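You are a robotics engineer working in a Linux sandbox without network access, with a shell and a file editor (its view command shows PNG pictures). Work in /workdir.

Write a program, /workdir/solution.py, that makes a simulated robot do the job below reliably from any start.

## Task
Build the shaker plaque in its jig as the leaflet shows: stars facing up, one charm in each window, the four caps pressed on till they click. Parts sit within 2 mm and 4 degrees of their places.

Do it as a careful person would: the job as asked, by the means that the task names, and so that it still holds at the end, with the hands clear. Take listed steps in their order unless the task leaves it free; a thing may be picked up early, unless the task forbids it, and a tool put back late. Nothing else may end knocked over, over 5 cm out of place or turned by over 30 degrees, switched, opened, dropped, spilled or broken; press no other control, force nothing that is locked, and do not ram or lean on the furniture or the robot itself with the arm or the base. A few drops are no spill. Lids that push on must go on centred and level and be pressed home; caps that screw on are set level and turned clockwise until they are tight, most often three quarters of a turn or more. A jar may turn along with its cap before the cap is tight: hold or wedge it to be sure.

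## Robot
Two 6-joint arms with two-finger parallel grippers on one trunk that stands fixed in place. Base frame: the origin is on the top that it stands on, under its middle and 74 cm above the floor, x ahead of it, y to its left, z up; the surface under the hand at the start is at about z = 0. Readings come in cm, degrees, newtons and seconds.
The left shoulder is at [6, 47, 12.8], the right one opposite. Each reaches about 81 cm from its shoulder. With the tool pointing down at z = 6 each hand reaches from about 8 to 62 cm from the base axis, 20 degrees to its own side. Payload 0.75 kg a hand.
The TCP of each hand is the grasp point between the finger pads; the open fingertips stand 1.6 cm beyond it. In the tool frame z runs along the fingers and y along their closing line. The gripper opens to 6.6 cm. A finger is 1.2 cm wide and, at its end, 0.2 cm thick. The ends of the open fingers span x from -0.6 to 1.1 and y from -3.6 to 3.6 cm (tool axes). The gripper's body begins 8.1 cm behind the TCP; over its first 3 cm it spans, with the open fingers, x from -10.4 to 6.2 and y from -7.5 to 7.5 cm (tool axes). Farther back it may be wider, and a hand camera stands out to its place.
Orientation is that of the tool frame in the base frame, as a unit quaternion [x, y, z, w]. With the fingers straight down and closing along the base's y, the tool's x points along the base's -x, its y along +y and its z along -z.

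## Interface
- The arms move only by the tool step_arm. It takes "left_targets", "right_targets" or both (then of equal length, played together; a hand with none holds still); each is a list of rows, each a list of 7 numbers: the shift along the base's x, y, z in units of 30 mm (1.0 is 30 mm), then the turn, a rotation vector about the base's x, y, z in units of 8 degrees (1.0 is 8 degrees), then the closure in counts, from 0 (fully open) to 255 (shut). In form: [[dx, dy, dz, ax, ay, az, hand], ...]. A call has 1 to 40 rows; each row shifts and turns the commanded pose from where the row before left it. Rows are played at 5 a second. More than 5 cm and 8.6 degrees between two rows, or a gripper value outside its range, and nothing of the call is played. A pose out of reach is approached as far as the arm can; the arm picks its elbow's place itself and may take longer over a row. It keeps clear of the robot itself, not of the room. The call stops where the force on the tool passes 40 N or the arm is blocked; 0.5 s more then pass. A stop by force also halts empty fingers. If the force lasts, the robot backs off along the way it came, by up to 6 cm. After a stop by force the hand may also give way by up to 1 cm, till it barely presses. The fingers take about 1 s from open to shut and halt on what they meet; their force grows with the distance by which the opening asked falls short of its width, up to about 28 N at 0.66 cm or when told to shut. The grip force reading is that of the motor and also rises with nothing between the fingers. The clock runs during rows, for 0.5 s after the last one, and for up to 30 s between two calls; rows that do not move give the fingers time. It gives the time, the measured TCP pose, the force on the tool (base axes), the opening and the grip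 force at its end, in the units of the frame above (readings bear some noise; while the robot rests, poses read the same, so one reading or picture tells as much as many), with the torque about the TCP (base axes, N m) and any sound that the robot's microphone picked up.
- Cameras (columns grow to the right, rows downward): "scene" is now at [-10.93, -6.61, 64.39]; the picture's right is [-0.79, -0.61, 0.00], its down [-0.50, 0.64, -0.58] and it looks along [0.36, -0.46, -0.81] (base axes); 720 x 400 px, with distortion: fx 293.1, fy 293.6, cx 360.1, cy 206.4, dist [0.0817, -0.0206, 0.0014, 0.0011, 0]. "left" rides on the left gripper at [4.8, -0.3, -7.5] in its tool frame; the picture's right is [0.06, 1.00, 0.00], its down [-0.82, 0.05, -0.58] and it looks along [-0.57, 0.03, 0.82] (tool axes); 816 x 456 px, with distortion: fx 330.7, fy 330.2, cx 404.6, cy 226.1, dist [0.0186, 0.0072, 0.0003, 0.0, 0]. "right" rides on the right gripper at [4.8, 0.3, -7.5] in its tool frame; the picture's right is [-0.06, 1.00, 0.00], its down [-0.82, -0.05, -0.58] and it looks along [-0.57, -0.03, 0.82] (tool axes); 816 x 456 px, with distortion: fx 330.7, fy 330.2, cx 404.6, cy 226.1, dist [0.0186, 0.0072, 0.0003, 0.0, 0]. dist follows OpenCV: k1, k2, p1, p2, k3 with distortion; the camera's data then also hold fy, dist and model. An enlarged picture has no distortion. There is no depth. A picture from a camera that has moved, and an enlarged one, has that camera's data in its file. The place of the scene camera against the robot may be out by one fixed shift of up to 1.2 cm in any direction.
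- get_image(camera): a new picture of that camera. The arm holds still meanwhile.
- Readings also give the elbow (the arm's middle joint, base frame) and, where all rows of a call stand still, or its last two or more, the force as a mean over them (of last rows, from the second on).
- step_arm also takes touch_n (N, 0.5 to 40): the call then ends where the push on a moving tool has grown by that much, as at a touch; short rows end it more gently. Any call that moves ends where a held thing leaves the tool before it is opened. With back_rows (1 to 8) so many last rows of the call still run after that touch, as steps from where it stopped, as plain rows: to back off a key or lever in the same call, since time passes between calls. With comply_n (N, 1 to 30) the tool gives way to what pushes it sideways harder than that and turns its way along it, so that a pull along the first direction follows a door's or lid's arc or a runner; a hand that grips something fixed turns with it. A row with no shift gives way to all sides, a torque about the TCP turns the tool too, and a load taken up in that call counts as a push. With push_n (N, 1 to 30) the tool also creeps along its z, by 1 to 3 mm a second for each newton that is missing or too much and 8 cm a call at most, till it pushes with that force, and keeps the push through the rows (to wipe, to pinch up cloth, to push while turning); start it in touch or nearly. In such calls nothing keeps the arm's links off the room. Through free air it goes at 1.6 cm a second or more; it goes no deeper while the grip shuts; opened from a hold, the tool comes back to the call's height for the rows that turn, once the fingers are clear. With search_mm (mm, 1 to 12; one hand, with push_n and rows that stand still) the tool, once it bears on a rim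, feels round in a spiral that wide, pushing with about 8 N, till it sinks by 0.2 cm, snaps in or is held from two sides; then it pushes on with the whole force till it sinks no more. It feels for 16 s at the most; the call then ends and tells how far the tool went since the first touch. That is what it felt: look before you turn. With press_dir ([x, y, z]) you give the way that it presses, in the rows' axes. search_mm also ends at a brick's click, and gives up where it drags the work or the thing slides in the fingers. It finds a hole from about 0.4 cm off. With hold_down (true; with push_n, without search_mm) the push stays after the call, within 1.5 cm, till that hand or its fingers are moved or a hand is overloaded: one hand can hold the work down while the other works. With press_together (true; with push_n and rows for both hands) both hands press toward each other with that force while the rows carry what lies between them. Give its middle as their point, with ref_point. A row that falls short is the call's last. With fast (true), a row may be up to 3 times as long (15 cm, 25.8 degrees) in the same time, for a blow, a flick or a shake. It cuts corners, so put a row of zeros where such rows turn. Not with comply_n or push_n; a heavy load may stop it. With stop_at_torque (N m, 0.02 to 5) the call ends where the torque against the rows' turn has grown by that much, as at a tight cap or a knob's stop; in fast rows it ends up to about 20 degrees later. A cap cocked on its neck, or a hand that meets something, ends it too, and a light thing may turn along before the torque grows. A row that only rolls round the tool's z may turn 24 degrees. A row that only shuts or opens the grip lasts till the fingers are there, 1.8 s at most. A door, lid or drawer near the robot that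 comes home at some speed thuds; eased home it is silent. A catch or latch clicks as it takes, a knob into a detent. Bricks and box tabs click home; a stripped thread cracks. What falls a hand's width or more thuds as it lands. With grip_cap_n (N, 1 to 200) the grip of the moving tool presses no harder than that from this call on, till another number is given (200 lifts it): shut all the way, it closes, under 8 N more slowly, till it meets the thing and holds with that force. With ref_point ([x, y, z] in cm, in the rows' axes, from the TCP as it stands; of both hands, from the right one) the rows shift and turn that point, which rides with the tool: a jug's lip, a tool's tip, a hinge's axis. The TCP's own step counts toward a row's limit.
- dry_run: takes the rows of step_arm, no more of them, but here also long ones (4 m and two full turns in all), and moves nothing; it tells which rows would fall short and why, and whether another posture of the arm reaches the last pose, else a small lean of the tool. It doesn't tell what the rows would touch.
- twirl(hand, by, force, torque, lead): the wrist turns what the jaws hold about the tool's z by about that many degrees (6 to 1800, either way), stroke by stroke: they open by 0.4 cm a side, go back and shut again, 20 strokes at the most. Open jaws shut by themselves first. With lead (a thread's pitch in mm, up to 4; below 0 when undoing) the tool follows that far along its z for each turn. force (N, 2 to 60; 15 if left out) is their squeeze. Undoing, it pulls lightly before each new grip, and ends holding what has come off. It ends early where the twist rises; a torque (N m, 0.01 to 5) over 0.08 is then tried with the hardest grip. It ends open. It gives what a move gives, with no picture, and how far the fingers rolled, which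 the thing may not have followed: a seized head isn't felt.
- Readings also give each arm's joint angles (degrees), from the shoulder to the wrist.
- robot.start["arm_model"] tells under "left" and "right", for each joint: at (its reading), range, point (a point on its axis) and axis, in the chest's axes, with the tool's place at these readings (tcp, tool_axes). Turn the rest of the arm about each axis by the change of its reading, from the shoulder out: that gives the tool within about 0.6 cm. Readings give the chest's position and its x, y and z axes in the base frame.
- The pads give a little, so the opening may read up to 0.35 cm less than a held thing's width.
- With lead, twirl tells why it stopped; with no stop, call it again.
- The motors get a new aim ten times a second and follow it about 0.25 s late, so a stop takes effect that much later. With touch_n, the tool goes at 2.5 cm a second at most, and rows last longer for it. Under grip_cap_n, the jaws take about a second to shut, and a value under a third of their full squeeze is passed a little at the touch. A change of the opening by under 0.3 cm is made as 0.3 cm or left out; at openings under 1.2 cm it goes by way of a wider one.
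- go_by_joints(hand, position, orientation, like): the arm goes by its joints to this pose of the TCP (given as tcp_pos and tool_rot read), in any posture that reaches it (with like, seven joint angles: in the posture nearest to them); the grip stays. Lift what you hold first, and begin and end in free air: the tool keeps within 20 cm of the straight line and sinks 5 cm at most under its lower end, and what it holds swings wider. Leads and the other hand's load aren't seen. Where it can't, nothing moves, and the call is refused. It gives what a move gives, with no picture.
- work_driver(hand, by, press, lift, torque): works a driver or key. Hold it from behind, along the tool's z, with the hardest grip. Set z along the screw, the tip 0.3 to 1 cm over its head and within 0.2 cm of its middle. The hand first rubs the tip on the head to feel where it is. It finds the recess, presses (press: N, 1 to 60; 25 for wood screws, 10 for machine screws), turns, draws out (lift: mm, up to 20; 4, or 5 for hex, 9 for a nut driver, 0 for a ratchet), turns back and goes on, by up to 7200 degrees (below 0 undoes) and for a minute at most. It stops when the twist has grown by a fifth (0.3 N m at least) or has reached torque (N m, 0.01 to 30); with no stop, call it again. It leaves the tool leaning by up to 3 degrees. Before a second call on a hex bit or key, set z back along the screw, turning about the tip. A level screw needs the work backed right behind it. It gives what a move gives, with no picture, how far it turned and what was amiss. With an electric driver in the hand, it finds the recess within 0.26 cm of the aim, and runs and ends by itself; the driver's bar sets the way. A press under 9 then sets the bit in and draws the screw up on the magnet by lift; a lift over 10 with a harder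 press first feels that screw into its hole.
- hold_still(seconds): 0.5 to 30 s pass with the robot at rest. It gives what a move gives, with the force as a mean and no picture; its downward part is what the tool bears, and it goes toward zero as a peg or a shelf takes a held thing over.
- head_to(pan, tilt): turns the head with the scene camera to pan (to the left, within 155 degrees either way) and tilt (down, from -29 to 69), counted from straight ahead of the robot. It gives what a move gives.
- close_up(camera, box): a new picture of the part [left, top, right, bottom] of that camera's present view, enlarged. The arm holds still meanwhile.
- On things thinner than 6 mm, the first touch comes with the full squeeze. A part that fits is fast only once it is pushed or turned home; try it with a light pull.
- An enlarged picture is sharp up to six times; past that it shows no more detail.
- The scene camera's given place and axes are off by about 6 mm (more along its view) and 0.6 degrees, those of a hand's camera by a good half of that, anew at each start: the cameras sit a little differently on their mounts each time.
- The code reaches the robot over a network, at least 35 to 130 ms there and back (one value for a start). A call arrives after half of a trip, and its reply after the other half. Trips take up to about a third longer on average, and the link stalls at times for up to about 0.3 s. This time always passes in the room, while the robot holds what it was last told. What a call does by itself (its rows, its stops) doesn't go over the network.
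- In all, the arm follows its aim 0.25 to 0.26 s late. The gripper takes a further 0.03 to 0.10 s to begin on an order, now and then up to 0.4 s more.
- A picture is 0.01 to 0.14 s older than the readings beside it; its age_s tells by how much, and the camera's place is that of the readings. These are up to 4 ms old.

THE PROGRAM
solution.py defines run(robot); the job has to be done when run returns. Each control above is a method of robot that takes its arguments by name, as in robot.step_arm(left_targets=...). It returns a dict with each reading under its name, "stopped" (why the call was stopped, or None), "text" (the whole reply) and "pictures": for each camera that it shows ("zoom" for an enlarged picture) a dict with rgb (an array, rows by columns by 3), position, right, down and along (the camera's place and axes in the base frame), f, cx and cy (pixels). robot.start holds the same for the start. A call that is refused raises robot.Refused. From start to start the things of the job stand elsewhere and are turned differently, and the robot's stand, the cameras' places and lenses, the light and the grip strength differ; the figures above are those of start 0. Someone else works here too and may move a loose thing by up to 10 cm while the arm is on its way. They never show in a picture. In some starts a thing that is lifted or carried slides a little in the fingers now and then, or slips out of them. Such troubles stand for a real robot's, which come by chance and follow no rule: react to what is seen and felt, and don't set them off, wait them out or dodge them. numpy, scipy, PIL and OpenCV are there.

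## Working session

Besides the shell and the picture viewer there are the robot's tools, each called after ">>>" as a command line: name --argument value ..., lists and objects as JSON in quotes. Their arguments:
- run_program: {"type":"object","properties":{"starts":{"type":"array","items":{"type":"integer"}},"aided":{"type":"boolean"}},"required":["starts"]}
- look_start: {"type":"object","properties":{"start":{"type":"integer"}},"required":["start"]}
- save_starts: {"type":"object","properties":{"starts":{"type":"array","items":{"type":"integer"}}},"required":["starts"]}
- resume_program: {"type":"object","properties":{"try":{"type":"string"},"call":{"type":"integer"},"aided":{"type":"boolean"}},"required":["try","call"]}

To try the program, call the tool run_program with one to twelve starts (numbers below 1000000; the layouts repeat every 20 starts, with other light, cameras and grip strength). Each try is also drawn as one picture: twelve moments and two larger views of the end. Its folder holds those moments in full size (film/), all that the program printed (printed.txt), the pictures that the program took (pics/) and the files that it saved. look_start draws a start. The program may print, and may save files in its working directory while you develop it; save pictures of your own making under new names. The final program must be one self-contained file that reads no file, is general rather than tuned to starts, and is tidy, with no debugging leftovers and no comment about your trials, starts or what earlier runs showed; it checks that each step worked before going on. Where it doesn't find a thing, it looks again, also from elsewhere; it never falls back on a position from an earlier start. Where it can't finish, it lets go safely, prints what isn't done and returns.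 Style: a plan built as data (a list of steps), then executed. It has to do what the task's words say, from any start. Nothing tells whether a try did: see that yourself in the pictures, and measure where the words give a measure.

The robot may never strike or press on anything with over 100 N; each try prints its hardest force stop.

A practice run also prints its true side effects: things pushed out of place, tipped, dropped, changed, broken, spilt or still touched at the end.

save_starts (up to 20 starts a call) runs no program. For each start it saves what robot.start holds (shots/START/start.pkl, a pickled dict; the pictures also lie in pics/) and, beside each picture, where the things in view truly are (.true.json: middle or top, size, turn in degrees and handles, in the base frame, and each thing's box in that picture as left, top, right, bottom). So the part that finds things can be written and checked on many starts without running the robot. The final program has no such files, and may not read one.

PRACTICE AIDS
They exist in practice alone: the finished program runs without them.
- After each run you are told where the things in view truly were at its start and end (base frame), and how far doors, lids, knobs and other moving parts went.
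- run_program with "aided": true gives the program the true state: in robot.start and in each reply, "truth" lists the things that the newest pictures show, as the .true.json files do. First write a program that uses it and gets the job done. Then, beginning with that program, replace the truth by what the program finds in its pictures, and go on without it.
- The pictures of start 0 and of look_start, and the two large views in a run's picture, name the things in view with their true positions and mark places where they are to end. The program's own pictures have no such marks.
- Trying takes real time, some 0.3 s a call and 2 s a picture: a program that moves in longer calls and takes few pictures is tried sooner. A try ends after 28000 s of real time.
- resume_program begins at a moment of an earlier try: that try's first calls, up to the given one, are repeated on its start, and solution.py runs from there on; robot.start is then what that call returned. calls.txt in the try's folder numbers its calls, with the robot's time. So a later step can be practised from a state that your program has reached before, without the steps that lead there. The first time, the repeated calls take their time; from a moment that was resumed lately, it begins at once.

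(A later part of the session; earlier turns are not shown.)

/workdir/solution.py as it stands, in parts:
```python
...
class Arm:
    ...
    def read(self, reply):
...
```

```bash
cd /workdir && sed -n 1400,1850p solution.py
```

```text
        leads = self.leads[part]
        while leads:
            last = leads.pop(0)
            yield last
            yaw = self.arm.kinematics.bearing(last[:3, 3])
            x, y, _ = last[:3, 3] - 7 * heading(yaw)
            yield from (place for place in self.scout(part, x, y, yaw) if distance(place, last) < 14)
        self.park()
        yield from self.spot(head_views(self.robot), part, 1 if part.is_layer else 4)
        for lookout in LOOKOUTS:
            yield from self.scout(part, *lookout)

    def go_and_measure(self, part, guess):
        arm = self.arm
        upright = level(guess) if part.is_layer else part.righted(guess)
        grip = self.choose_grip(part, Sighting(upright))
        if grip is None:
            return None
        hand = upright @ grip.hand
        lookout = viewpoint(part, guess, arm.yaw_at(hand)) if part.is_layer else hand @ shift(z=-7.5)
        arm.travel(arm.lifted(lookout), TRAVEL_HEIGHT)
        return self.measure(part, guess)

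    def find(self, part):
        """Goes over a loose part and measures it."""
        for guess in self.places_to_look(part):
            sighting = self.go_and_measure(part, guess)
            if sighting and part.is_layer and np.linalg.norm(gap(sighting.place, guess)[:3]) > 2:
                sighting = self.go_and_measure(part, sighting.place)
            if sighting:
                self.leads[part] = [sighting.place] + [T for T in self.leads[part] if distance(T, sighting.place) > 2]
                return sighting
        raise Setback(f"the {part.name} is nowhere to be seen within reach")

    def look_again(self, part):
        """Measures a part at the place where it was last seen or put."""
        sighting = self.measure(part, self.leads[part][0])
        if sighting is None:
            raise Setback(f"the {part.name} is not where it should be")
        self.leads[part][0] = sighting.place
        return sighting

    def look_at_posts(self, yaw):
        arm, plaque = self.arm, self.plaque
        arm.travel(viewpoint(JIG, plaque.jig, yaw), TRAVEL_HEIGHT)
        wide = arm.look()
        ends = [apply(plaque.jig, raised(rectangle(5, 9, x), 3)) for x in (-8, 8)]
        views = [wide] + [arm.zoom(wide, end) for end in ends]
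        fit = plaque.fit(views, plaque.jig, (0.1, 0.1, 0.1, 0.2, 0.2, 0.3), (0.3, 0.15, 0.08, 0.05))
        if fit.agreement.min() > 0.4:
            plaque.back = fit.poses[1]

    def look_past_load(self, around):
        """A wide and an enlarged view, without the parts that the load hides."""
        wide = self.arm.look()
        views = [wide, self.arm.zoom(wide, around)]
        for view in views:
            view.cover(apply(view.hand @ self.load.held, self.load.part.corners()), 0.05)
        return views

    def in_hand(self):
        """Measures the part in the fingers. Returns how far it has moved since it was last measured."""
        arm, load = self.arm, self.load
        part = load.part
        wide = arm.look()
        guess = wide.hand @ load.held
        if part.is_layer:
            spread = (0.3, 0.2, 0.15, 1.5, 2, 1.5)
            ends = [apply(guess, raised(rectangle(6, 6.5, x), 0)) for x in (-6, 6)]
            views = [wide] + [arm.zoom(wide, end) for end in ends if wide.shows(wide.pixels(end)).any()
                              and apply(inverse(wide.hand), end)[:, 0].mean() < 4]
        else:
            spread = (0.15, 0.15, 0.1, 1.5, 1.5, 0.01) if part is CAP else (0.15, 0.15, 0.08, 0.5, 0.5, 6)
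            views = [arm.zoom(wide, apply(guess, part.corners() * 1.7))]

        def settled(fit):
            return fit.poses[0] if part.symmetry else aligned(part, fit.poses[0], guess)

        def moves(fit):
            return apply(settled(fit), part.corners()) - apply(guess, part.corners())

        reaches = (0.45, 0.25, 0.15, 0.08, 0.04)
        fits = [fit_pose(views, part.edges, guess, spread, reaches[first:]) for first in (0, 2)]
        if max(fit.agreement[0] for fit in fits) < 0.8:
            slid = [wide.hand @ twist((x, 0, z, 0, pitch, 0)) @ load.held
                    for x in (-0.5, 0, 0.5) for z in (0, 0.3) for pitch in (-24, -12, -5, 0, 5, 12, 24)]
            fits += [fit_pose(views, part.edges, T, 2 * np.array(spread), reaches) for T in slid]
        fit = max(fits, key=lambda fit: fit.agreement[0] - 0.15 * np.abs(moves(fit)).max() / max(part.radius / 2, 1))
        if fit.agreement[0] < 0.5:
            raise Setback(f"the {part.name} does not sit right in the fingers")
        load.held = inverse(wide.hand) @ settled(fit)
        return np.linalg.norm(moves(fit)[:, :2], axis=1).max()

    # -- handling parts

    def risk(self, hand, points):
        """A cost for the gripper's points coming near the leaflets or into the jig."""
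        return 40 * self.room.intrusion(apply(hand, GRIPPER_BODY)) + 1000 * self.plaque.clash(apply(hand, points))

    def choose_grip(self, part, sighting):
        """The grip that the arm can reach and that keeps best clear of other things, or None."""
        arm, place = self.arm, sighting.place
        liked = arm.kinematics.bearing(place[:3, 3])
        if part.is_layer:
            liked = THREADING_YAW[part] + wrap(yaw_of(place) - yaw_of(self.plaque.jig), 180)
        grips = toppled_grips(part, place) if is_toppled(place) and not part.is_layer else GRIPS[part]
        swept = {width: gripper_points(width, opening) for width, opening in {(g.width, g.opening) for g in grips}}

        def cost(grip):
            hand = place @ grip.hand
            crowding = 0 if part.is_layer else sighting.crowding(hand, grip.width)
            tried = sum(distance(hand, T) < 1.5 and abs(wrap(arm.yaw_at(hand) - arm.yaw_at(T), 180)) < 35
                        for T in self.failed_grips)
            return (grip.cost + abs(wrap(arm.yaw_at(hand) - liked)) + 4 * tilt_of(hand @ FLIP) + 600 * crowding
                    + 1000 * tried + self.risk(hand, swept[grip.width] if sighting.chart else GRIPPER_BODY))

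        from_above = [grip for grip in grips if tilt_of(place @ grip.hand @ FLIP) < 52]
        grip = next((grip for grip in sorted(from_above, key=cost) if arm.may_go(place @ grip.hand)), None)
        return grip

    def pick(self, part, sighting):
        arm = self.arm
        grip = self.choose_grip(part, sighting)
        if grip is None:
            raise Setback(f"the {part.name} is out of reach")
        place, hand = sighting.place, sighting.place @ grip.hand
        self.failed_grips.append(hand)
        arm.travel(arm.lifted(hand @ shift(z=-3 if part.is_layer else -2.5)), min(arm.goal[2, 3], TRAVEL_HEIGHT + 1))
        if not part.is_layer:
            place = self.look_again(part).place
            moved = part.middle(place) - part.middle(sighting.place)
            roughly = part is CAP or is_toppled(place)
            tipped = abs(wrap(tilt_of(inverse(place) @ sighting.place), 360 if part is CAP else 180))
            turned = tipped if roughly else np.abs(gap(place, sighting.place)[3:]).max()
            if np.abs(moved).max() > 1 or turned > (60 if part is CAP else 25):
                raise Setback(f"the {part.name} has moved")
            hand = shift(*moved) @ hand if roughly else place @ grip.hand
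        if grip in ACROSS:
            hand = shift(z=-np.clip(hand[2, 3] - self.plaque.ground(hand[None, :3, 3], 1.5)[0] - 0.1, 0, 0.3)) @ hand
        hand = shift(z=min(self.plaque.clash(apply(hand, gripper_points(grip.width, grip.opening))), 0.2)) @ hand
        arm.set_opening(grip.opening)
        arm.settle(arm.over(hand, 0.9 if part is SPACER or is_toppled(place) else 0.6), 0.1, 3 * part.is_layer)
        if arm.sink_to(hand[2, 3]) > 0.3:
            raise Setback(f"the fingers do not get down beside the {part.name}")
        arm.set_opening(grip.clenched, 6)
        if not -grip.slack < arm.opening + 0.1 - grip.width < 0.35:
            raise Setback(f"the fingers did not take hold of the {part.name}")
        self.failed_grips.pop()
        held = inverse(arm.hand) @ place
        held[1, 3] = inverse(grip.hand)[1, 3]
        self.load = Load(part, grip, held, arm.slips)
        self.homes.setdefault(part, self.leads[part].pop(0))
        lowest = apply(place, part.corners())[:, 2].min()
        arm.rise(arm.goal[2, 3] + max(CARRY_HEIGHT - lowest, 1.5), speed=6)

    def carry(self, place, height, yaw):
        """Brings the load over a place. Returns the place, turned so that the hand's yaw comes near this one."""
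        arm, load = self.arm, self.load
        points = gripper_points(load.grip.width, load.grip.width + 1.2)

        def cost(place):
            hand = place @ inverse(load.held)
            return abs(wrap(arm.yaw_at(hand) - yaw)) + self.risk(hand, points if load.part is CAP else GRIPPER_BODY)

        places = sorted((place @ turn((0, 0, angle)) for angle in range(0, 360, load.part.symmetry or 15)), key=cost)
        place = next((T for T in places if arm.may_go(T @ inverse(load.held))), None)
        if place is None:
            raise Setback(f"the {load.part.name} cannot be placed from this grip")
        arm.travel(shift(z=height) @ place @ inverse(load.held), arm.goal[2, 3])
        self.in_hand()
        return place

    def line_up(self, place, clearance, tolerance):
        """Holds the load still over a place, and makes sure that it has not slid meanwhile."""
        arm, load = self.arm, self.load
        for _ in range(4):
            if tilt_of(arm.hand @ load.held) > 20:
                break
            arm.settle(arm.over(place @ inverse(load.held), clearance), tolerance, 7 * load.part.is_layer)
            if self.in_hand() < tolerance + 0.03:
                return
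        raise Setback(f"the {load.part.name} does not hold steady in the fingers")

    def lower(self, z):
        """Sinks until the load's underside is at this height. Returns how far above it the load stays."""
        arm = self.arm
        return arm.sink_to(arm.hand[2, 3] + z - (arm.hand @ self.load.held)[2, 3])

    def release(self, place, room, height):
        """Lets go of the load at a place, at first opening by this much only, and rises to a height."""
        arm, load = self.arm, self.load
        self.load = None
        self.leads[load.part].insert(0, place)
        arm.set_opening(load.grip.width + room, 5)
        arm.rise(height, speed=6)
        arm.set_opening(FULL_OPENING)

    def set_down(self):
        """Puts a layer back, and a small part on the bare table, as upright as the wrist allows."""
        arm, load = self.arm, self.load
        points = gripper_points(load.grip.width, load.grip.opening)
        if load.part.is_layer:
            place = aligned(load.part, level(self.homes[load.part]), arm.hand @ load.held)
            hand = shift(z=0.05) @ place @ inverse(load.held)
        else:
            bulk = np.vstack([points, apply(load.held, load.part.corners())])
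            hands = [pointing_down(self.room.spare_place(), yaw, lean) for yaw in ROUND for lean in SETTING_LEANS]
            hands = [shift(z=0.1 - apply(T, bulk)[:, 2].min()) @ T for T in hands]
            hands.sort(key=lambda T: 5 * tilt_of(T @ load.held) + tilt_of(T @ FLIP) + self.risk(T, points)
                       + 0.2 * abs(arm.yaw_at(T) - arm.yaw_at(arm.goal)))
            hand = next(filter(arm.may_go, hands), hands[0])
        arm.rise(CARRY_HEIGHT + 1.5, speed=4)
        arm.travel(shift(z=2) @ hand, CARRY_HEIGHT + 1.5)
        try:
            arm.settle(arm.over(hand, 0.5), 0.25)
            arm.sink_to(hand[2, 3])
        finally:
            self.release(hand @ load.held if load.part.is_layer else shift(*hand[:2, 3]), 1.6, TRAVEL_HEIGHT)

    def stand_up(self, part, sighting):
        """Brings a toppled cap onto its open end, or a charm that stands on edge onto its face."""
        for _ in range(5):
            if not is_toppled(sighting.place):
                return sighting
            self.pick(part, sighting)
            self.set_down()
            sighting = self.find(part)
        raise Setback(f"the {part.name} does not come upright")

    def push_down(self, point, forces):
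        """Presses on a point with the shut fingertips."""
        arm = self.arm
        hand = pointing_down(point + 0.2 * UP, arm.yaw_at(arm.goal))
        arm.travel(shift(z=1.5) @ hand, TRAVEL_HEIGHT)
        arm.set_opening(0, 6)
        arm.settle(arm.over(hand, 0.4), 0.12)
        arm.sink(0.45)
        arm.press(forces)
        arm.rise(TRAVEL_HEIGHT)
        arm.set_opening(FULL_OPENING)

    def recover(self):
        """Sets down what the fingers hold, and lifts the open hand clear."""
        arm, load = self.arm, self.load
        arm.play([arm.aim] * 3)
        if load and arm.slips == load.slips_before and arm.is_pinching():
            self.set_down()
        elif load:
            place = level(arm.hand @ load.held)
            below = self.plaque.ground(place[None, :3, 3], 1.5 if load.part.is_layer else 0)[0]
            place[2, 3] = min(place[2, 3], POST_TOP) if below and load.part.is_layer else below
            self.leads[load.part].insert(0, place)
            self.load = None
        if arm.is_pinching():
            arm.set_opening(arm.opening + 1.0)
        arm.rise(TRAVEL_HEIGHT)
        arm.set_opening(FULL_OPENING)

    # -- the leaflet's steps

    def lay(self, layer):
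        """Threads a layer onto the posts, and presses it down if it hangs on them."""
        plaque, yaw = self.plaque, THREADING_YAW[layer]

        def inspect():
            self.arm.travel(viewpoint(layer, plaque.seat(layer), yaw), TRAVEL_HEIGHT)
            return self.look_again(layer).place

        self.look_at_posts(yaw)
        sighting = self.find(layer)
        place = sighting.place
        if not plaque.is_on_posts(layer, place):
            self.pick(layer, sighting)
            self.thread(yaw)
            place = inspect()
        if plaque.is_on_posts(layer, place) and not plaque.is_seated(layer, place):
            self.push_down(max(apply(place, np.vstack(SIDES) + layer.height * UP), key=lambda p: p[2]), (5, 10, 14))
            place = inspect()
        if not plaque.is_seated(layer, place):
            raise Setback(f"the {layer.name} does not lie flat on the posts")
        plaque.layers.append(layer)

    def thread(self, yaw):
        arm, load = self.arm, self.load
        layer, seat = load.part, self.plaque.seat(load.part)
        entry = self.carry(self.plaque.back @ shift(z=POST_TOP - 0.1), 1.3, yaw)
        self.line_up(entry, 0.45, 0.06)
        short = self.lower(entry[2, 3] - 0.35)
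        if short > 0.3:
            raise Setback(f"the {layer.name} did not go over the posts")
        fingertips = inverse(load.held)[2, 3]
        lowest = seat[2, 3] + max(0.05 - fingertips, 0.1)
        arm.move(shift(z=lowest - entry[2, 3]) @ entry @ inverse(load.held), speed=2.5)
        self.in_hand()
        miss = gap(aligned(layer, arm.hand @ load.held, seat), seat)
        if np.abs(miss[:2]).max() > 0.4 or miss[2] > 0.9 or np.abs(miss[3:]).max() > 3:
            raise Setback(f"the {layer.name} did not slide down the posts")
        self.release(seat, 1.2, TRAVEL_HEIGHT)

    def put_in(self, charm):
        """Puts a charm into the middle of its window."""
        window = self.plaque.seat(SPACER) @ shift(CHARMS[charm])
        sighting = self.find(charm)
        if not is_in_window(sighting.place, window):
            self.pick(charm, self.stand_up(charm, sighting))
            self.drop_into(window)
            sighting = self.look_again(charm)
        for pushes_left in range(6, -1, -1):
            window = self.plaque.seated_pose(SPACER, sighting.views) @ shift(CHARMS[charm])
            place, window = sighting.place, aligned(charm, window, sighting.place)
            miss = gap(place, window)
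            if not is_in_window(place, window):
                raise Setback(f"the {charm.name} is not in its window")
            lies_flat = miss[2] < 0.3 and tilt_of(place) < 8
            if lies_flat and (np.linalg.norm(miss[:2]) < 0.16 or not pushes_left):
                break
            if not pushes_left:
                raise Setback(f"the {charm.name} does not lie flat in its window")
            self.slide(charm, place, window)
            sighting = self.look_again(charm)
        if np.linalg.norm(miss[:2]) > 0.2 or abs(miss[5]) > 4:
            print(f"The {charm.name} lies in its window, {np.linalg.norm(miss[:2]):.1f} cm off the middle"
                  f" and turned by {abs(miss[5]):.0f} degrees.")

    def check_charms(self):
        """Makes sure that all charms still lie in their windows before these are covered."""
        for charm in CHARMS:
            self.arm.travel(viewpoint(SPACER, self.plaque.seat(SPACER), 90), TRAVEL_HEIGHT)
            window = self.plaque.seat(SPACER) @ shift(CHARMS[charm])
            sighting = self.measure(charm, window)
            if sighting is None or distance(sighting.place, window) > 0.3 or tilt_of(sighting.place) > 8:
                self.put_in(charm)

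    def drop_into(self, window):
        arm, load = self.arm, self.load
        place = self.carry(window, 3.6, arm.yaw_at(arm.goal))
        views = self.look_past_load(apply(window, raised(rectangle(7, 7), SPACER.height)))
        place = self.plaque.seated_pose(SPACER, views) @ inverse(self.plaque.seat(SPACER)) @ place
        fingertips = inverse(load.held)[2, 3] - tip_drop(tilt_of(load.held @ FLIP))
        over = shift(z=SPACER.height + 0.15 - fingertips) @ place
        for tolerance in (0.08, 0.1, 0.12, np.inf):
            self.line_up(over, 0.65, 0.06)
            short = self.lower(over[2, 3])
            if distance(arm.hand @ load.held, place) < tolerance and short > -2 * tolerance:
                break
            arm.sink(-1.1)
        self.release(place, 0.45, self.plaque.top + 3)

    def slide(self, charm, place, window):
        """Moves a charm towards the middle of its window with the shut fingertips: by its rim if it lies flat."""
        arm = self.arm
        way = (window[:3, 3] - charm.middle(place)) * (1, 1, 0)
        bearing = arm.kinematics.bearing(place[:3, 3])
        if tilt_of(place) < 8:
            yaw, point = best_push(charm, flat(*place[:2, 3], window[2, 3], yaw_of(place)), window)
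            sign = 1 if abs(wrap(yaw - bearing)) < 90 else -1
            hand = pointing_down(point, bearing + wrap(yaw - bearing, 180), sign * PUSHING_LEAN) @ shift(-0.2 * sign)
            way, depth = heading(yaw) * (way @ heading(yaw)), 0.05
        else:
            hand = pointing_down(apply(place, (0, 0, charm.height + tip_drop(tilt_of(place)))), bearing)
            depth = 0.35
        arm.travel(shift(z=2.5) @ hand, TRAVEL_HEIGHT)
        arm.set_opening(0, 6)
        arm.settle(arm.over(hand, 0.6), 0.08)
        arm.sink_to(hand[2, 3] - depth)
        arm.drag(way)
        arm.sink(-1)
        self.leads[charm][0] = flat(*place[:2, 3] + way[:2], window[2, 3], yaw_of(place))
        arm.rise(self.plaque.top + 3)
        arm.set_opening(FULL_OPENING)

    def cap_post(self, index):
        """Puts a cap on a post and presses it home."""
        plaque = self.plaque
        sighting = self.find(CAP)
        if plaque.post_under(sighting.place) != index:
            self.pick(CAP, self.stand_up(CAP, sighting))
            self.fit_cap(index)
            sighting = self.look_again(CAP)
            if plaque.post_under(sighting.place) != index:
                raise Setback("the cap did not stay on the post")
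        self.press_home(flat(*sighting.place[:2, 3], plaque.top, 0))
        plaque.caps.append(self.leads[CAP].pop(0))
        self.clicks_before = self.arm.clicks

    def fit_cap(self, index):
        arm, plaque = self.arm, self.plaque
        for along, across in CAP_AIMS:
            tip = self.carry(plaque.back @ shift(*POSTS[index], POST_TOP), 3.2, arm.yaw_at(arm.goal))
            views = self.look_past_load(apply(tip, raised(circle(0.8), -0.3)))
            entry = aligned(CAP, plaque.post_tip(index, views), tip)
            bearing = arm.kinematics.bearing(entry[:3, 3])
            self.line_up(shift(*along * heading(bearing) + across * heading(bearing + 90)) @ entry, 0.4, 0.035)
            short = self.lower(entry[2, 3] - 0.35)
            if short < 0.2 and self.in_hand() < 0.15:
                break
            arm.sink(-1.2)
        else:
            raise Setback("the cap did not go over the post")
        self.clicks_before = arm.clicks
        self.lower(plaque.top + 0.25)
        self.release(entry @ shift(z=plaque.top + 0.15 - POST_TOP), 1.2, TRAVEL_HEIGHT)

    def press_home(self, place):
        """Presses a cap firmly from above, and harder for as long as it has not clicked."""
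        arm = self.arm
        harder = (27, 31, 35) if arm.clicks == self.clicks_before else ()
        self.push_down(apply(place, (0, 0, CAP.height)), (8, 14, 19, 23, *harder))
        if arm.clicks == self.clicks_before:
            raise Setback("the cap did not click")

    # -- running the plan

    def attempt(self, step, arguments):
        """Carries out a step, starting it anew after a setback. Returns whether it is done."""
        for _ in range(ATTEMPTS):
            try:
                if self.upset:
                    self.recover()
                self.upset = False
                step(self, *arguments)
                return True
            except (Setback, self.robot.Refused, np.linalg.LinAlgError) as trouble:
                print(f"Setback: {trouble}")
                self.upset = True
        return False


PLAN = [
    ("clear the view", Job.clear_view),
    ("survey the table", Job.survey),
    ("calibrate the arm", Job.calibrate),
    ("lay the starry board", Job.lay, BOARD),
    ("lay the spacer frame", Job.lay, SPACER),
    *[(f"put in the {charm.name}", Job.put_in, charm) for charm in CHARMS],
    ("check the charms", Job.check_charms),
    ("lay the clear pane", Job.lay, PANE),
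    ("lay the front frame", Job.lay, FRONT),
    *[(f"press on cap {index + 1}", Job.cap_post, index) for index in range(len(POSTS))],
]


def run(robot):
    job = Job(robot)
    for index, (_, step, *arguments) in enumerate(PLAN):
        if not job.attempt(step, arguments):
            print("Not done: " + "; ".join(name for name, *_ in PLAN[index:]) + ".")
            break
    else:
        print("The plaque is built.")
    job.attempt(Job.park, ())
```

```bash
cd /workdir && cp solution.py work/final_038.py && cp -r src work/src_038 && python -c "import ast;ast.parse(open('solution.py').read());print('ok')"
```

```text
ok
```

>>> run_program --starts '[210,211,212,213,214,215,216,217,218,219]' --aided false

```text
start 210: the program ran to its end; ended at 737 s after 458 calls; force stops 0; side effects: none; picture: runs/038_start210/film.png
truly, at the start (base frame, cm): starry backing board middle [38.9, -23.2, 1.6], turned -90.0 degrees; thick spacer frame middle [20.9, -43.8, 1.9], turned -90.0 degrees; clear pane middle [30.6, -43.1, 1.6], turned -85.0 degrees; teal front frame middle [37.9, -43.6, 1.6], turned -91.0 degrees; yellow star charm middle [15.7, -30.7, 0.5], turned 87.0 degrees; red heart charm middle [30.4, -8.4, 0.5], turned -114.0 degrees; pink disc charm middle [33.7, -3.0, 0.5], turned 3.0 degrees; brass press cap middle [16.7, 6.8, 0.7], turned -8.0 degrees; brass press cap middle [24.0, -4.9, 0.7], turned 110.0 degrees; brass press cap middle [17.3, -23.4, 0.7], turned -54.0 degrees; brass press cap middle [19.8, -12.8, 0.7], turned 13.0 degrees; keeper bar middle [38.9, 49.7, 0.5], turned -90.0 degrees; orange dotty washi roll middle [29.9, 44.3, 0.8], turned 127.0 degrees; teal dotty washi roll middle [29.9, 52.2, 0.8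], turned -122.0 degrees; washi stand leaflet middle [58.3, 29.8, 13.3], turned -90.0 degrees; green dotty washi roll middle [21.9, 44.3, 0.8], turned -159.0 degrees
truly, at the end (base frame, cm): starry backing board middle [27.9, -23.3, 2.2], turned -90.0 degrees; thick spacer frame middle [27.9, -23.2, 2.8], turned -90.0 degrees; clear pane middle [27.8, -23.3, 3.5], turned -89.0 degrees; teal front frame middle [27.8, -23.3, 3.8], turned -90.0 degrees; yellow star charm middle [27.9, -19.2, 2.8], turned 54.0 degrees; red heart charm middle [27.9, -23.2, 2.8], turned -90.0 degrees; pink disc charm middle [28.0, -27.3, 2.8], turned 3.0 degrees; brass press cap middle [29.5, -30.2, 4.7], turned -7.0 degrees; brass press cap middle [26.3, -30.2, 4.7], turned 106.0 degrees; brass press cap middle [26.2, -16.4, 4.7], turned -54.0 degrees; brass press cap middle [29.4, -16.4, 4.7], turned 13.0 degrees; keeper bar middle [38.9, 49.7, 0.5], turned -90.0 degrees; orange dotty washi roll middle [29.9, 44.3, 0.8], turned 127.0 degrees; teal dotty washi roll middle [29.9, 52.2, 0.8], turned -122.0 degrees; washi stand leaflet middle [58.3, 29.8, 13.3], turned -90.0 degrees; green dotty washi roll middle [21.9, 44.3, 0.8], turned -159.0 degrees
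The plaque is built.

start 211: the program ran to its end; ended at 713 s after 462 calls; force stops 0; side effects: none; picture: runs/038_start211/film.png
truly, at the start (base frame, cm): starry backing board middle [38.7, -23.6, 1.6], turned -98.0 degrees; thick spacer frame middle [20.9, -43.7, 1.9], turned -90.0 degrees; clear pane middle [29.5, -43.3, 1.6], turned -85.0 degrees; teal front frame middle [39.6, -44.6, 1.6], turned -89.0 degrees; yellow star charm middle [28.6, 1.2, 0.5], turned 176.0 degrees; red heart charm middle [18.2, -5.7, 0.5], turned -74.0 degrees; pink disc charm middle [7.3, -31.4, 0.5], turned 94.0 degrees; brass press cap middle [45.3, -21.9, 0.7], turned -153.0 degrees; brass press cap middle [14.1, -4.4, 0.7], turned -72.0 degrees; brass press cap middle [43.5, -9.3, 0.7], turned 120.0 degrees; brass press cap middle [20.1, -16.8, 0.7], turned -57.0 degrees; keeper bar middle [38.9, 49.8, 0.5], turned -90.0 degrees; orange dotty washi roll middle [29.9, 44.3, 0.8], turned 127.0 degrees; teal dotty washi roll middle [29.9, 52.3, 0.8], turned -122.0 degrees; green dotty washi roll middle [21.9, 44.3, 0.8], turned -159.0 degrees; washi stand leaflet middle [58.3, 29.8, 13.3], turned -90.0 degrees
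truly, at the end (base frame, cm): starry backing board middle [27.9, -23.2, 2.2], turned -90.0 degrees; thick spacer frame middle [27.9, -23.2, 2.8], turned -90.0 degrees; clear pane middle [27.8, -23.2, 3.5], turned -90.0 degrees; teal front frame middle [27.8, -23.2, 3.8], turned -90.0 degrees; yellow star charm middle [28.0, -19.4, 2.8], turned -162.0 degrees; red heart charm middle [27.9, -23.2, 2.8], turned -90.0 degrees; pink disc charm middle [28.0, -27.3, 2.8], turned 94.0 degrees; brass press cap middle [29.4, -16.4, 4.7], turned -154.0 degrees; brass press cap middle [29.5, -30.2, 4.7], turned -74.0 degrees; brass press cap middle [26.3, -30.2, 4.7], turned 120.0 degrees; brass press cap middle [26.2, -16.4, 4.7], turned -58.0 degrees; keeper bar middle [38.9, 49.8, 0.5], turned -90.0 degrees; orange dotty washi roll middle [29.9, 44.3, 0.8], turned 127.0 degrees; teal dotty washi roll middle [29.9, 52.3, 0.8], turned -122.0 degrees; green dotty washi roll middle [21.9, 44.3, 0.8], turned -159.0 degrees; washi stand leaflet middle [58.3, 29.8, 13.3], turned -90.0 degrees
The plaque is built.

start 212: the program ran to its end; ended at 825 s after 525 calls; force stops 0; side effects: none; picture: runs/038_start212/film.png
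truly, at the start (base frame, cm): starry backing board middle [43.9, -23.2, 1.6], turned -90.0 degrees; thick spacer frame middle [25.9, -43.8, 1.9], turned -90.0 degrees; clear pane middle [35.0, -43.2, 1.6], turned -83.0 degrees; teal front frame middle [43.2, -43.5, 1.6], turned -85.0 degrees; yellow star charm middle [19.1, 3.5, 0.5], turned -112.0 degrees; red heart charm middle [34.1, -9.4, 0.5], turned -86.0 degrees; pink disc charm middle [25.3, -25.9, 0.5], turned 93.0 degrees; brass press cap middle [39.9, -7.2, 0.7], turned 122.0 degrees; brass press cap middle [46.5, -2.8, 0.7], turned 31.0 degrees; brass press cap middle [20.2, -7.1, 0.7], turned 30.0 degrees; brass press cap middle [41.1, -11.7, 0.7], turned 1.0 degrees; orange dotty washi roll middle [34.9, 44.3, 0.8], turned 127.0 degrees; keeper bar middle [43.9, 49.7, 0.5], turned -90.0 degrees; teal dotty washi roll middle [34.9, 52.2, 0.8], turned -122.0 degrees; green dotty washi roll middle [26.9, 44.3, 0.8], turned -159.0 degrees; iron stand base middle [33.9, 29.7, 5.1], turned -90.0 degrees
truly, at the end (base frame, cm): starry backing board middle [32.9, -23.3, 2.2], turned -90.0 degrees; thick spacer frame middle [32.9, -23.3, 2.8], turned -90.0 degrees; clear pane middle [32.8, -23.3, 3.5], turned -90.0 degrees; teal front frame middle [32.9, -23.3, 3.8], turned -90.0 degrees; yellow star charm middle [32.9, -19.2, 2.8], turned -90.0 degrees; red heart charm middle [32.9, -23.2, 2.8], turned -90.0 degrees; pink disc charm middle [32.8, -27.2, 2.8], turned 93.0 degrees; brass press cap middle [34.4, -16.4, 4.7], turned 122.0 degrees; brass press cap middle [34.4, -30.2, 4.7], turned 31.0 degrees; brass press cap middle [31.2, -30.2, 4.7], turned 29.0 degrees; brass press cap middle [31.2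, -16.4, 4.7], turned 0.0 degrees; orange dotty washi roll middle [34.9, 44.3, 0.8], turned 127.0 degrees; keeper bar middle [43.9, 49.7, 0.5], turned -90.0 degrees; teal dotty washi roll middle [34.9, 52.2, 0.8], turned -122.0 degrees; green dotty washi roll middle [26.9, 44.3, 0.8], turned -159.0 degrees; iron stand base middle [33.9, 29.7, 5.1], turned -90.0 degrees
Setback: the star charm is not where it should be
The plaque is built.

start 213: the program ran to its end; ended at 696 s after 469 calls; force stops 0; side effects: none; picture: runs/038_start213/film.png
truly, at the start (base frame, cm): starry backing board middle [38.6, -22.7, 1.6], turned -90.0 degrees; thick spacer frame middle [20.9, -43.8, 1.9], turned -90.0 degrees; clear pane middle [29.4, -44.4, 1.6], turned -87.0 degrees; teal front frame middle [38.9, -44.2, 1.6], turned -90.0 degrees; yellow star charm middle [24.3, 1.5, 0.5], turned -22.0 degrees; red heart charm middle [19.1, -3.0, 0.5], turned -106.0 degrees; pink disc charm middle [16.6, -15.8, 0.5], turned -89.0 degrees; brass press cap middle [37.1, -33.3, 0.7], turned 19.0 degrees; brass press cap middle [19.8, -25.5, 0.7], turned 140.0 degrees; brass press cap middle [18.1, 1.7, 0.7], turned 7.0 degrees; brass press cap middle [33.5, -4.4, 0.7], turned -43.0 degrees; keeper bar middle [38.9, 49.7, 0.5], turned -90.0 degrees; washi stand leaflet middle [58.3, 29.8, 13.3], turned -90.0 degrees; plaque back middle [27.9, -23.2, 2.8], turned -90.0 degrees; iron stand base middle [28.9, 29.7, 5.1], turned -90.0 degrees; shaker plaque leaflet middle [53.9, -28.2, 13.3], turned -87.0 degrees
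truly, at the end (base frame, cm): starry backing board middle [27.9, -23.2, 2.2], turned -90.0 degrees; thick spacer frame middle [27.9, -23.2, 2.8], turned -90.0 degrees; clear pane middle [27.9, -23.3, 3.5], turned -90.0 degrees; teal front frame middle [27.9, -23.3, 3.8], turned -90.0 degrees; yellow star charm middle [27.9, -19.2, 2.8], turned -18.0 degrees; red heart charm middle [27.9, -23.2, 2.8], turned -90.0 degrees; pink disc charm middle [27.8, -27.3, 2.8], turned -89.0 degrees; brass press cap middle [26.2, -16.4, 4.7], turned 18.0 degrees; brass press cap middle [29.4, -16.4, 4.7], turned 140.0 degrees; brass press cap middle [29.4, -30.2, 4.7], turned 3.0 degrees; brass press cap middle [26.2, -30.2, 4.7], turned -43.0 degrees; keeper bar middle [38.9, 49.7, 0.5], turned -90.0 degrees; orange dotty washi roll middle [29.9, 44.3, 0.8], turned 127.0 degrees; teal dotty washi roll middle [29.9, 52.2, 0.8], turned -122.0 degrees; washi stand leaflet middle [58.3, 29.8, 13.3], turned -90.0 degrees; green dotty washi roll middle [21.9, 44.3, 0.8], turned -159.0 degrees
Setback: the disc charm is not where it should be
The plaque is built.

start 214: the program ran to its end; ended at 727 s after 468 calls; force stops 0; side effects: none; picture: runs/038_start214/film.png
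truly, at the start (base frame, cm): starry backing board middle [38.9, -23.2, 1.6], turned -90.0 degrees; thick spacer frame middle [20.9, -43.8, 1.9], turned -90.0 degrees; clear pane middle [30.3, -44.0, 1.6], turned -95.0 degrees; teal front frame middle [38.9, -43.8, 1.6], turned -90.0 degrees; yellow star charm middle [33.9, -10.3, 0.5], turned 132.0 degrees; red heart charm middle [23.8, -4.7, 0.5], turned -108.0 degrees; pink disc charm middle [19.6, -16.8, 0.5], turned -37.0 degrees; brass press cap middle [10.5, -27.0, 0.7], turned 127.0 degrees; brass press cap middle [12.3, 0.5, 0.7], turned -33.0 degrees; brass press cap middle [3.9, -12.3, 0.7], turned -140.0 degrees; brass press cap middle [11.2, -22.0, 0.7], turned -40.0 degrees; keeper bar middle [38.9, 49.7, 0.5], turned -90.0 degrees; orange dotty washi roll middle [29.9, 44.3, 0.8], turned 127.0 degrees; teal dotty washi roll middle [29.9, 52.2, 0.8], turned -122.0 degrees; green dotty washi roll middle [21.9, 44.3, 0.8], turned -159.0 degrees; washi stand leaflet middle [58.3, 29.8, 13.3], turned -90.0 degrees
truly, at the end (base frame, cm): starry backing board middle [27.8, -23.3, 2.2], turned -90.0 degrees; thick spacer frame middle [27.9, -23.2, 2.8], turned -90.0 degrees; clear pane middle [27.8, -23.3, 3.5], turned -90.0 degrees; teal front frame middle [27.9, -23.3, 3.8], turned -90.0 degrees; yellow star charm middle [27.8, -19.4, 2.8], turned 126.0 degrees; red heart charm middle [27.9, -23.3, 2.8], turned -90.0 degrees; pink disc charm middle [27.9, -27.3, 2.8], turned -37.0 degrees; brass press cap middle [26.2, -16.4, 4.7], turned 126.0 degrees; brass press cap middle [29.4, -30.2, 4.7], turned -34.0 degrees; brass press cap middle [26.2, -30.2, 4.7], turned -140.0 degrees; brass press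 cap middle [29.4, -16.4, 4.7], turned -39.0 degrees; keeper bar middle [38.9, 49.7, 0.5], turned -90.0 degrees; orange dotty washi roll middle [29.9, 44.3, 0.8], turned 127.0 degrees; teal dotty washi roll middle [29.9, 52.2, 0.8], turned -122.0 degrees; green dotty washi roll middle [21.9, 44.3, 0.8], turned -159.0 degrees; washi stand leaflet middle [58.3, 29.8, 13.3], turned -90.0 degrees
The plaque is built.

start 215: the program ran to its end; ended at 962 s after 574 calls; force stops 0; side effects: none; picture: runs/038_start215/film.png
truly, at the start (base frame, cm): starry backing board middle [38.9, -23.2, 1.6], turned -90.0 degrees; thick spacer frame middle [20.9, -43.7, 1.9], turned -90.0 degrees; clear pane middle [30.0, -43.1, 1.6], turned -83.0 degrees; teal front frame middle [38.5, -44.2, 1.6], turned -92.0 degrees; yellow star charm middle [36.4, -1.9, 0.5], turned -44.0 degrees; red heart charm middle [14.9, -14.0, 0.5], turned -111.0 degrees; pink disc charm middle [30.6, -8.8, 0.5], turned 6.0 degrees; brass press cap middle [39.9, -10.0, 0.7], turned 43.0 degrees; brass press cap middle [16.9, -18.7, 0.7], turned 5.0 degrees; brass press cap middle [26.9, -2.5, 0.7], turned -133.0 degrees; brass press cap middle [44.0, -28.2, 0.7], turned 37.0 degrees; keeper bar middle [38.9, 49.8, 0.5], turned -90.0 degrees; orange dotty washi roll middle [29.9, 44.3, 0.8], turned 127.0 degrees; teal dotty washi roll middle [29.9, 52.3, 0.8], turned -122.0 degrees; plaque back middle [27.9, -23.2, 2.8], turned -90.0 degrees; washi stand leaflet middle [58.3, 29.8, 13.3], turned -90.0 degrees
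truly, at the end (base frame, cm): starry backing board middle [27.9, -23.3, 2.2], turned -90.0 degrees; thick spacer frame middle [27.9, -23.3, 2.8], turned -90.0 degrees; clear pane middle [27.9, -23.3, 3.5], turned -90.0 degrees; teal front frame middle [27.9, -23.2, 3.8], turned -90.0 degrees; yellow star charm middle [28.0, -19.1, 2.8], turned -19.0 degrees; red heart charm middle [27.9, -23.3, 2.8], turned -90.0 degrees; pink disc charm middle [27.9, -27.2, 2.8], turned 9.0 degrees; brass press cap middle [29.5, -16.4, 4.7], turned 46.0 degrees; brass press cap middle [26.3, -30.1, 4.7], turned 6.0 degrees; brass press cap middle [29.5, -30.2, 4.7], turned -131.0 degrees; brass press cap middle [26.3, -16.3, 4.7], turned 41.0 degrees; keeper bar middle [38.9, 49.8, 0.5], turned -90.0 degrees; orange dotty washi roll middle [29.9, 44.3, 0.8], turned 127.0 degrees; teal dotty washi roll middle [29.9, 52.3, 0.8], turned -122.0 degrees; washi stand leaflet middle [58.3, 29.8, 13.3], turned -90.0 degrees; green dotty washi roll middle [21.9, 44.3, 0.8], turned -159.0 degrees
The plaque is built.

start 216: the program ran to its end; ended at 1042 s after 614 calls; force stops 0; side effects: none; picture: runs/038_start216/film.png
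truly, at the start (base frame, cm): starry backing board middle [38.9, -23.2, 1.6], turned -90.0 degrees; thick spacer frame middle [20.9, -43.7, 1.9], turned -90.0 degrees; clear pane middle [29.6, -44.1, 1.6], turned -93.0 degrees; teal front frame middle [38.9, -43.7, 1.6], turned -90.0 degrees; yellow star charm middle [6.6, -17.7, 0.5], turned 141.0 degrees; red heart charm middle [20.5, -13.1, 0.5], turned -84.0 degrees; pink disc charm middle [34.8, -0.6, 0.5], turned -67.0 degrees; brass press cap middle [35.6, -12.0, 0.7], turned -136.0 degrees; brass press cap middle [32.8, -32.1, 0.7], turned 71.0 degrees; brass press cap middle [6.7, -12.6, 0.7], turned 145.0 degrees; brass press cap middle [17.4, -18.4, 0.7], turned 66.0 degrees; yellow dotty washi roll middle [29.9, 7.3, 0.8], turned 164.0 degrees; red dotty washi roll middle [21.9, 7.3, 0.8], turned 90.0 degrees; thumb nut middle [38.9, 10.8, 0.7], turned 90.0 degrees; blue dotty washi roll middle [29.9, 15.3, 0.8], turned -85.0 degrees; pink dotty washi roll middle [21.9, 15.3, 0.8], turned -11.0 degrees
truly, at the end (base frame, cm): starry backing board middle [27.9, -23.3, 2.2], turned -90.0 degrees; thick spacer frame middle [27.9, -23.2, 2.8], turned -90.0 degrees; clear pane middle [27.8, -23.3, 3.5], turned -90.0 degrees; teal front frame middle [27.8, -23.2, 3.8], turned -90.0 degrees; yellow star charm middle [27.9, -19.3, 2.8], turned 126.0 degrees; red heart charm middle [27.9, -23.3, 2.8], turned -90.0 degrees; pink disc charm middle [27.9, -27.2, 2.8], turned -68.0 degrees; brass press cap middle [29.4, -16.4, 4.7], turned -138.0 degrees; brass press cap middle [26.3, -30.2, 4.7], turned 81.0 degrees; brass press cap middle [29.5, -30.2, 4.7], turned 143.0 degrees; brass press cap middle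 [26.2, -16.4, 4.7], turned 65.0 degrees; plaque back middle [27.9, -23.3, 2.8], turned -90.0 degrees; washi stand leaflet middle [58.3, 29.8, 13.3], turned -90.0 degrees
Setback: the cap has moved
Setback: the cap has moved
Setback: the fingers do not get down beside the cap
Setback: the fingers do not get down beside the cap
Setback: something is in the way of the hand
Setback: the fingers do not get down beside the cap
The plaque is built.

start 217: the program ran to its end; ended at 730 s after 471 calls; force stops 0; side effects: none; picture: runs/038_start217/film.png
truly, at the start (base frame, cm): starry backing board middle [43.9, -23.2, 1.6], turned -90.0 degrees; thick spacer frame middle [25.9, -43.7, 1.9], turned -90.0 degrees; clear pane middle [34.9, -43.9, 1.6], turned -86.0 degrees; teal front frame middle [44.6, -43.3, 1.6], turned -87.0 degrees; yellow star charm middle [21.5, -25.6, 0.5], turned -143.0 degrees; red heart charm middle [19.2, -12.2, 0.5], turned -84.0 degrees; pink disc charm middle [40.3, -2.0, 0.5], turned 117.0 degrees; brass press cap middle [30.2, -7.3, 0.7], turned -172.0 degrees; brass press cap middle [54.9, 1.8, 0.7], turned -34.0 degrees; brass press cap middle [38.1, -24.0, 0.7], turned 49.0 degrees; brass press cap middle [20.7, -17.9, 0.7], turned -173.0 degrees; red dotty washi roll middle [26.9, 7.3, 0.8], turned 90.0 degrees; yellow dotty washi roll middle [34.9, 7.3, 0.8], turned 164.0 degrees; pink dotty washi roll middle [26.9, 15.3, 0.8], turned -11.0 degrees; blue dotty washi roll middle [34.9, 15.3, 0.8], turned -85.0 degrees; thumb nut middle [43.9, 10.8, 0.7], turned 90.0 degrees
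truly, at the end (base frame, cm): starry backing board middle [32.9, -23.2, 2.2], turned -90.0 degrees; thick spacer frame middle [32.9, -23.3, 2.8], turned -90.0 degrees; clear pane middle [32.8, -23.2, 3.5], turned -90.0 degrees; teal front frame middle [32.8, -23.2, 3.8], turned -90.0 degrees; yellow star charm middle [33.0, -19.4, 2.8], turned -162.0 degrees; red heart charm middle [32.9, -23.4, 2.8], turned -90.0 degrees; pink disc charm middle [32.9, -27.4, 2.8], turned 117.0 degrees; brass press cap middle [34.4, -16.4, 4.7], turned -173.0 degrees; brass press cap middle [34.5, -30.2, 4.7], turned -35.0 degrees; brass press cap middle [31.3, -30.2, 4.7], turned 47.0 degrees; brass press cap middle [31.2, -16.4, 4.7], turned -173.0 degrees; plaque back middle [32.8, -23.3, 2.8], turned -90.0 degrees; washi stand leaflet middle [63.3, 29.8, 13.3], turned -90.0 degrees; shaker plaque leaflet middle [63.3, -30.5, 13.3], turned -91.0 degrees; keeper bar middle [43.9, 49.8, 0.5], turned -90.0 degrees
The plaque is built.

start 218: the program ran to its end; ended at 699 s after 469 calls; force stops 0; side effects: none; picture: runs/038_start218/film.png
truly, at the start (base frame, cm): starry backing board middle [38.6, -23.4, 1.6], turned -84.0 degrees; thick spacer frame middle [20.9, -43.7, 1.9], turned -90.0 degrees; clear pane middle [30.2, -43.3, 1.6], turned -93.0 degrees; teal front frame middle [39.5, -43.8, 1.6], turned -94.0 degrees; yellow star charm middle [8.3, -18.6, 0.5], turned -58.0 degrees; red heart charm middle [25.4, -6.4, 0.5], turned -61.0 degrees; pink disc charm middle [35.4, 6.6, 0.5], turned 95.0 degrees; brass press cap middle [32.9, -9.1, 0.7], turned -105.0 degrees; brass press cap middle [11.5, -28.2, 0.7], turned 141.0 degrees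; brass press cap middle [12.1, -11.9, 0.7], turned 32.0 degrees; brass press cap middle [44.4, -24.5, 0.7], turned -48.0 degrees; keeper bar middle [38.9, 49.8, 0.5], turned -90.0 degrees; orange dotty washi roll middle [29.9, 44.3, 0.8], turned 127.0 degrees; teal dotty washi roll middle [29.9, 52.3, 0.8], turned -122.0 degrees; green dotty washi roll middle [21.9, 44.3, 0.8], turned -159.0 degrees; washi stand leaflet middle [58.3, 29.8, 13.3], turned -90.0 degrees
truly, at the end (base frame, cm): starry backing board middle [27.9, -23.3, 2.2], turned -90.0 degrees; thick spacer frame middle [27.9, -23.3, 2.8], turned -90.0 degrees; clear pane middle [27.9, -23.2, 3.5], turned -90.0 degrees; teal front frame middle [27.8, -23.2, 3.8], turned -90.0 degrees; yellow star charm middle [28.0, -19.4, 2.8], turned -90.0 degrees; red heart charm middle [27.8, -23.4, 2.8], turned -90.0 degrees; pink disc charm middle [27.9, -27.4, 2.8], turned 95.0 degrees; brass press cap middle [29.4, -16.4, 4.7], turned -108.0 degrees; brass press cap middle [26.3, -30.2, 4.7], turned 139.0 degrees; brass press cap middle [29.5, -30.2, 4.7], turned 32.0 degrees; brass press cap middle [26.2, -16.4, 4.7], turned -49.0 degrees; keeper bar middle [38.9, 49.8, 0.5], turned -90.0 degrees; orange dotty washi roll middle [29.9, 44.3, 0.8], turned 127.0 degrees; teal dotty washi roll middle [29.9, 52.3, 0.8], turned -122.0 degrees; green dotty washi roll middle [21.9, 44.3, 0.8], turned -159.0 degrees; washi stand leaflet middle [58.3, 29.8, 13.3], turned -90.0 degrees
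The plaque is built.

start 219: the program ran to its end; ended at 753 s after 473 calls; force stops 0; side effects: none; picture: runs/038_start219/film.png
truly, at the start (base frame, cm): starry backing board middle [38.9, -23.2, 1.6], turned -90.0 degrees; thick spacer frame middle [20.9, -43.7, 1.9], turned -90.0 degrees; clear pane middle [29.9, -43.7, 1.6], turned -90.0 degrees; teal front frame middle [39.0, -44.5, 1.6], turned -90.0 degrees; yellow star charm middle [10.5, 1.1, 0.5], turned -145.0 degrees; red heart charm middle [15.5, -3.9, 0.5], turned -63.0 degrees; pink disc charm middle [25.1, -2.4, 0.5], turned 70.0 degrees; brass press cap middle [20.9, -7.2, 0.7], turned -151.0 degrees; brass press cap middle [17.4, -16.7, 0.7], turned 179.0 degrees; brass press cap middle [15.7, -9.8, 0.7], turned 146.0 degrees; brass press cap middle [43.9, -33.3, 0.7], turned 11.0 degrees; keeper bar middle [38.9, 49.8, 0.5], turned -90.0 degrees; orange dotty washi roll middle [29.9, 44.3, 0.8], turned 127.0 degrees; teal dotty washi roll middle [29.9, 52.3, 0.8], turned -122.0 degrees; green dotty washi roll middle [21.9, 44.3, 0.8], turned -159.0 degrees; washi stand leaflet middle [58.3, 29.8, 13.3], turned -90.0 degrees
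truly, at the end (base frame, cm): starry backing board middle [27.9, -23.2, 2.2], turned -90.0 degrees; thick spacer frame middle [27.9, -23.3, 2.8], turned -90.0 degrees; clear pane middle [27.9, -23.2, 3.5], turned -90.0 degrees; teal front frame middle [27.9, -23.2, 3.8], turned -90.0 degrees; yellow star charm middle [28.0, -19.4, 2.8], turned -162.0 degrees; red heart charm middle [27.9, -23.3, 2.8], turned -90.0 degrees; pink disc charm middle [28.0, -27.3, 2.8], turned 70.0 degrees; brass press cap middle [26.3, -30.2, 4.7], turned -150.0 degrees; brass press cap middle [29.4, -16.4, 4.7], turned 179.0 degrees; brass press cap middle [29.5, -30.2, 4.7], turned 146.0 degrees; brass press cap middle [26.2, -16.4, 4.7], turned 11.0 degrees; keeper bar middle [38.9, 49.8, 0.5], turned -90.0 degrees; orange dotty washi roll middle [29.9, 44.3, 0.8], turned 127.0 degrees; teal dotty washi roll middle [29.9, 52.3, 0.8], turned -122.0 degrees; green dotty washi roll middle [21.9, 44.3, 0.8], turned -159.0 degrees; washi stand leaflet middle [58.3, 29.8, 13.3], turned -90.0 degrees
The plaque is built.
```

View /workdir/runs/038_start216/film.png

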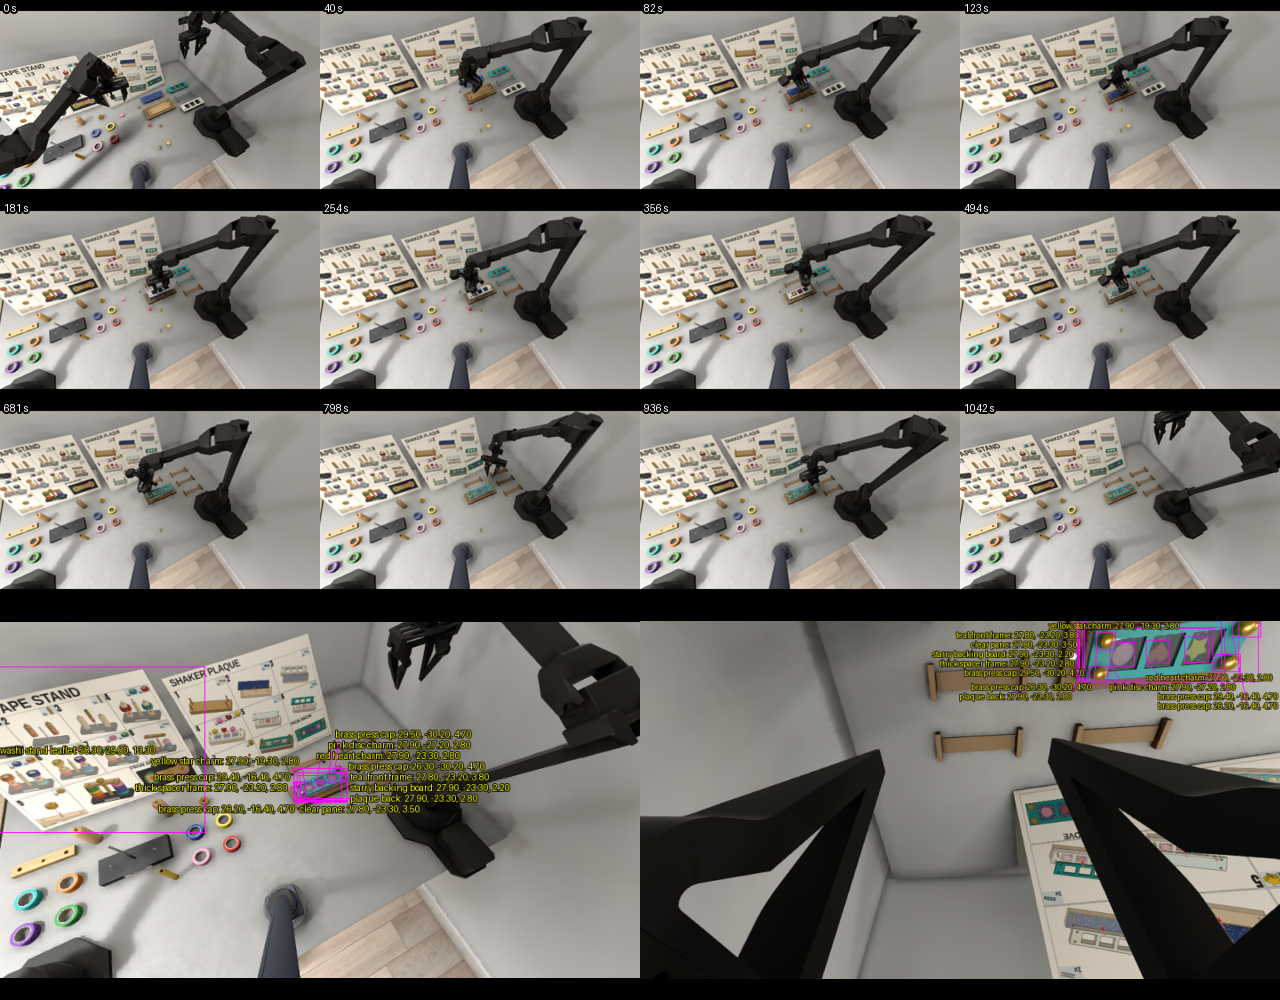

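```bash
cd /workdir && ls runs/038_start216 && ls runs/038_start216/pics | wc -l && cat work/n.sh && head -5 runs/038_start216/calls.txt | cut -c1-300; for s in 210 211 212 213 214 215 216 217 218 219; do echo $s clicks $(grep -c -i -E "snap|click" runs/038_start$s/calls.txt) slips $(grep -c -i "left the tool" runs/038_start$s/calls.txt) thud $(grep -c -i "thud" runs/038_start$s/calls.txt); done
```

```text
calls.txt
film
film.png
pics
printed.txt
solution.py
386
#!/bin/bash
# n.sh RUN FROMCALL TOCALL : notes without the settle tries
awk -v a=$2 -v b=$3 '$1>=a && $1<=b' /workdir/runs/$1/notes.txt | grep -v "^[0-9]* [0-9]*s    try" | sed "s/np.float64//g; s/array//g; s/Grip(width=[0-9.]*, depth=[0-9.()]*, /(/; s/centre=.*cost=[0-9.]*//; s/; the commanded pose.*//; s/  */ /g" | cut -c1-${4:-150}
1 8.6 s step_arm
2 10.1 s step_arm
3 11.3 s head_to
4 11.3 s get_image
5 11.4 s close_up
210 clicks 0 slips 0 thud 0
211 clicks 0 slips 0 thud 0
212 clicks 0 slips 0 thud 0
213 clicks 0 slips 0 thud 0
214 clicks 0 slips 0 thud 0
215 clicks 0 slips 0 thud 0
216 clicks 0 slips 0 thud 0
217 clicks 0 slips 0 thud 0
218 clicks 0 slips 0 thud 0
219 clicks 0 slips 0 thud 0
```

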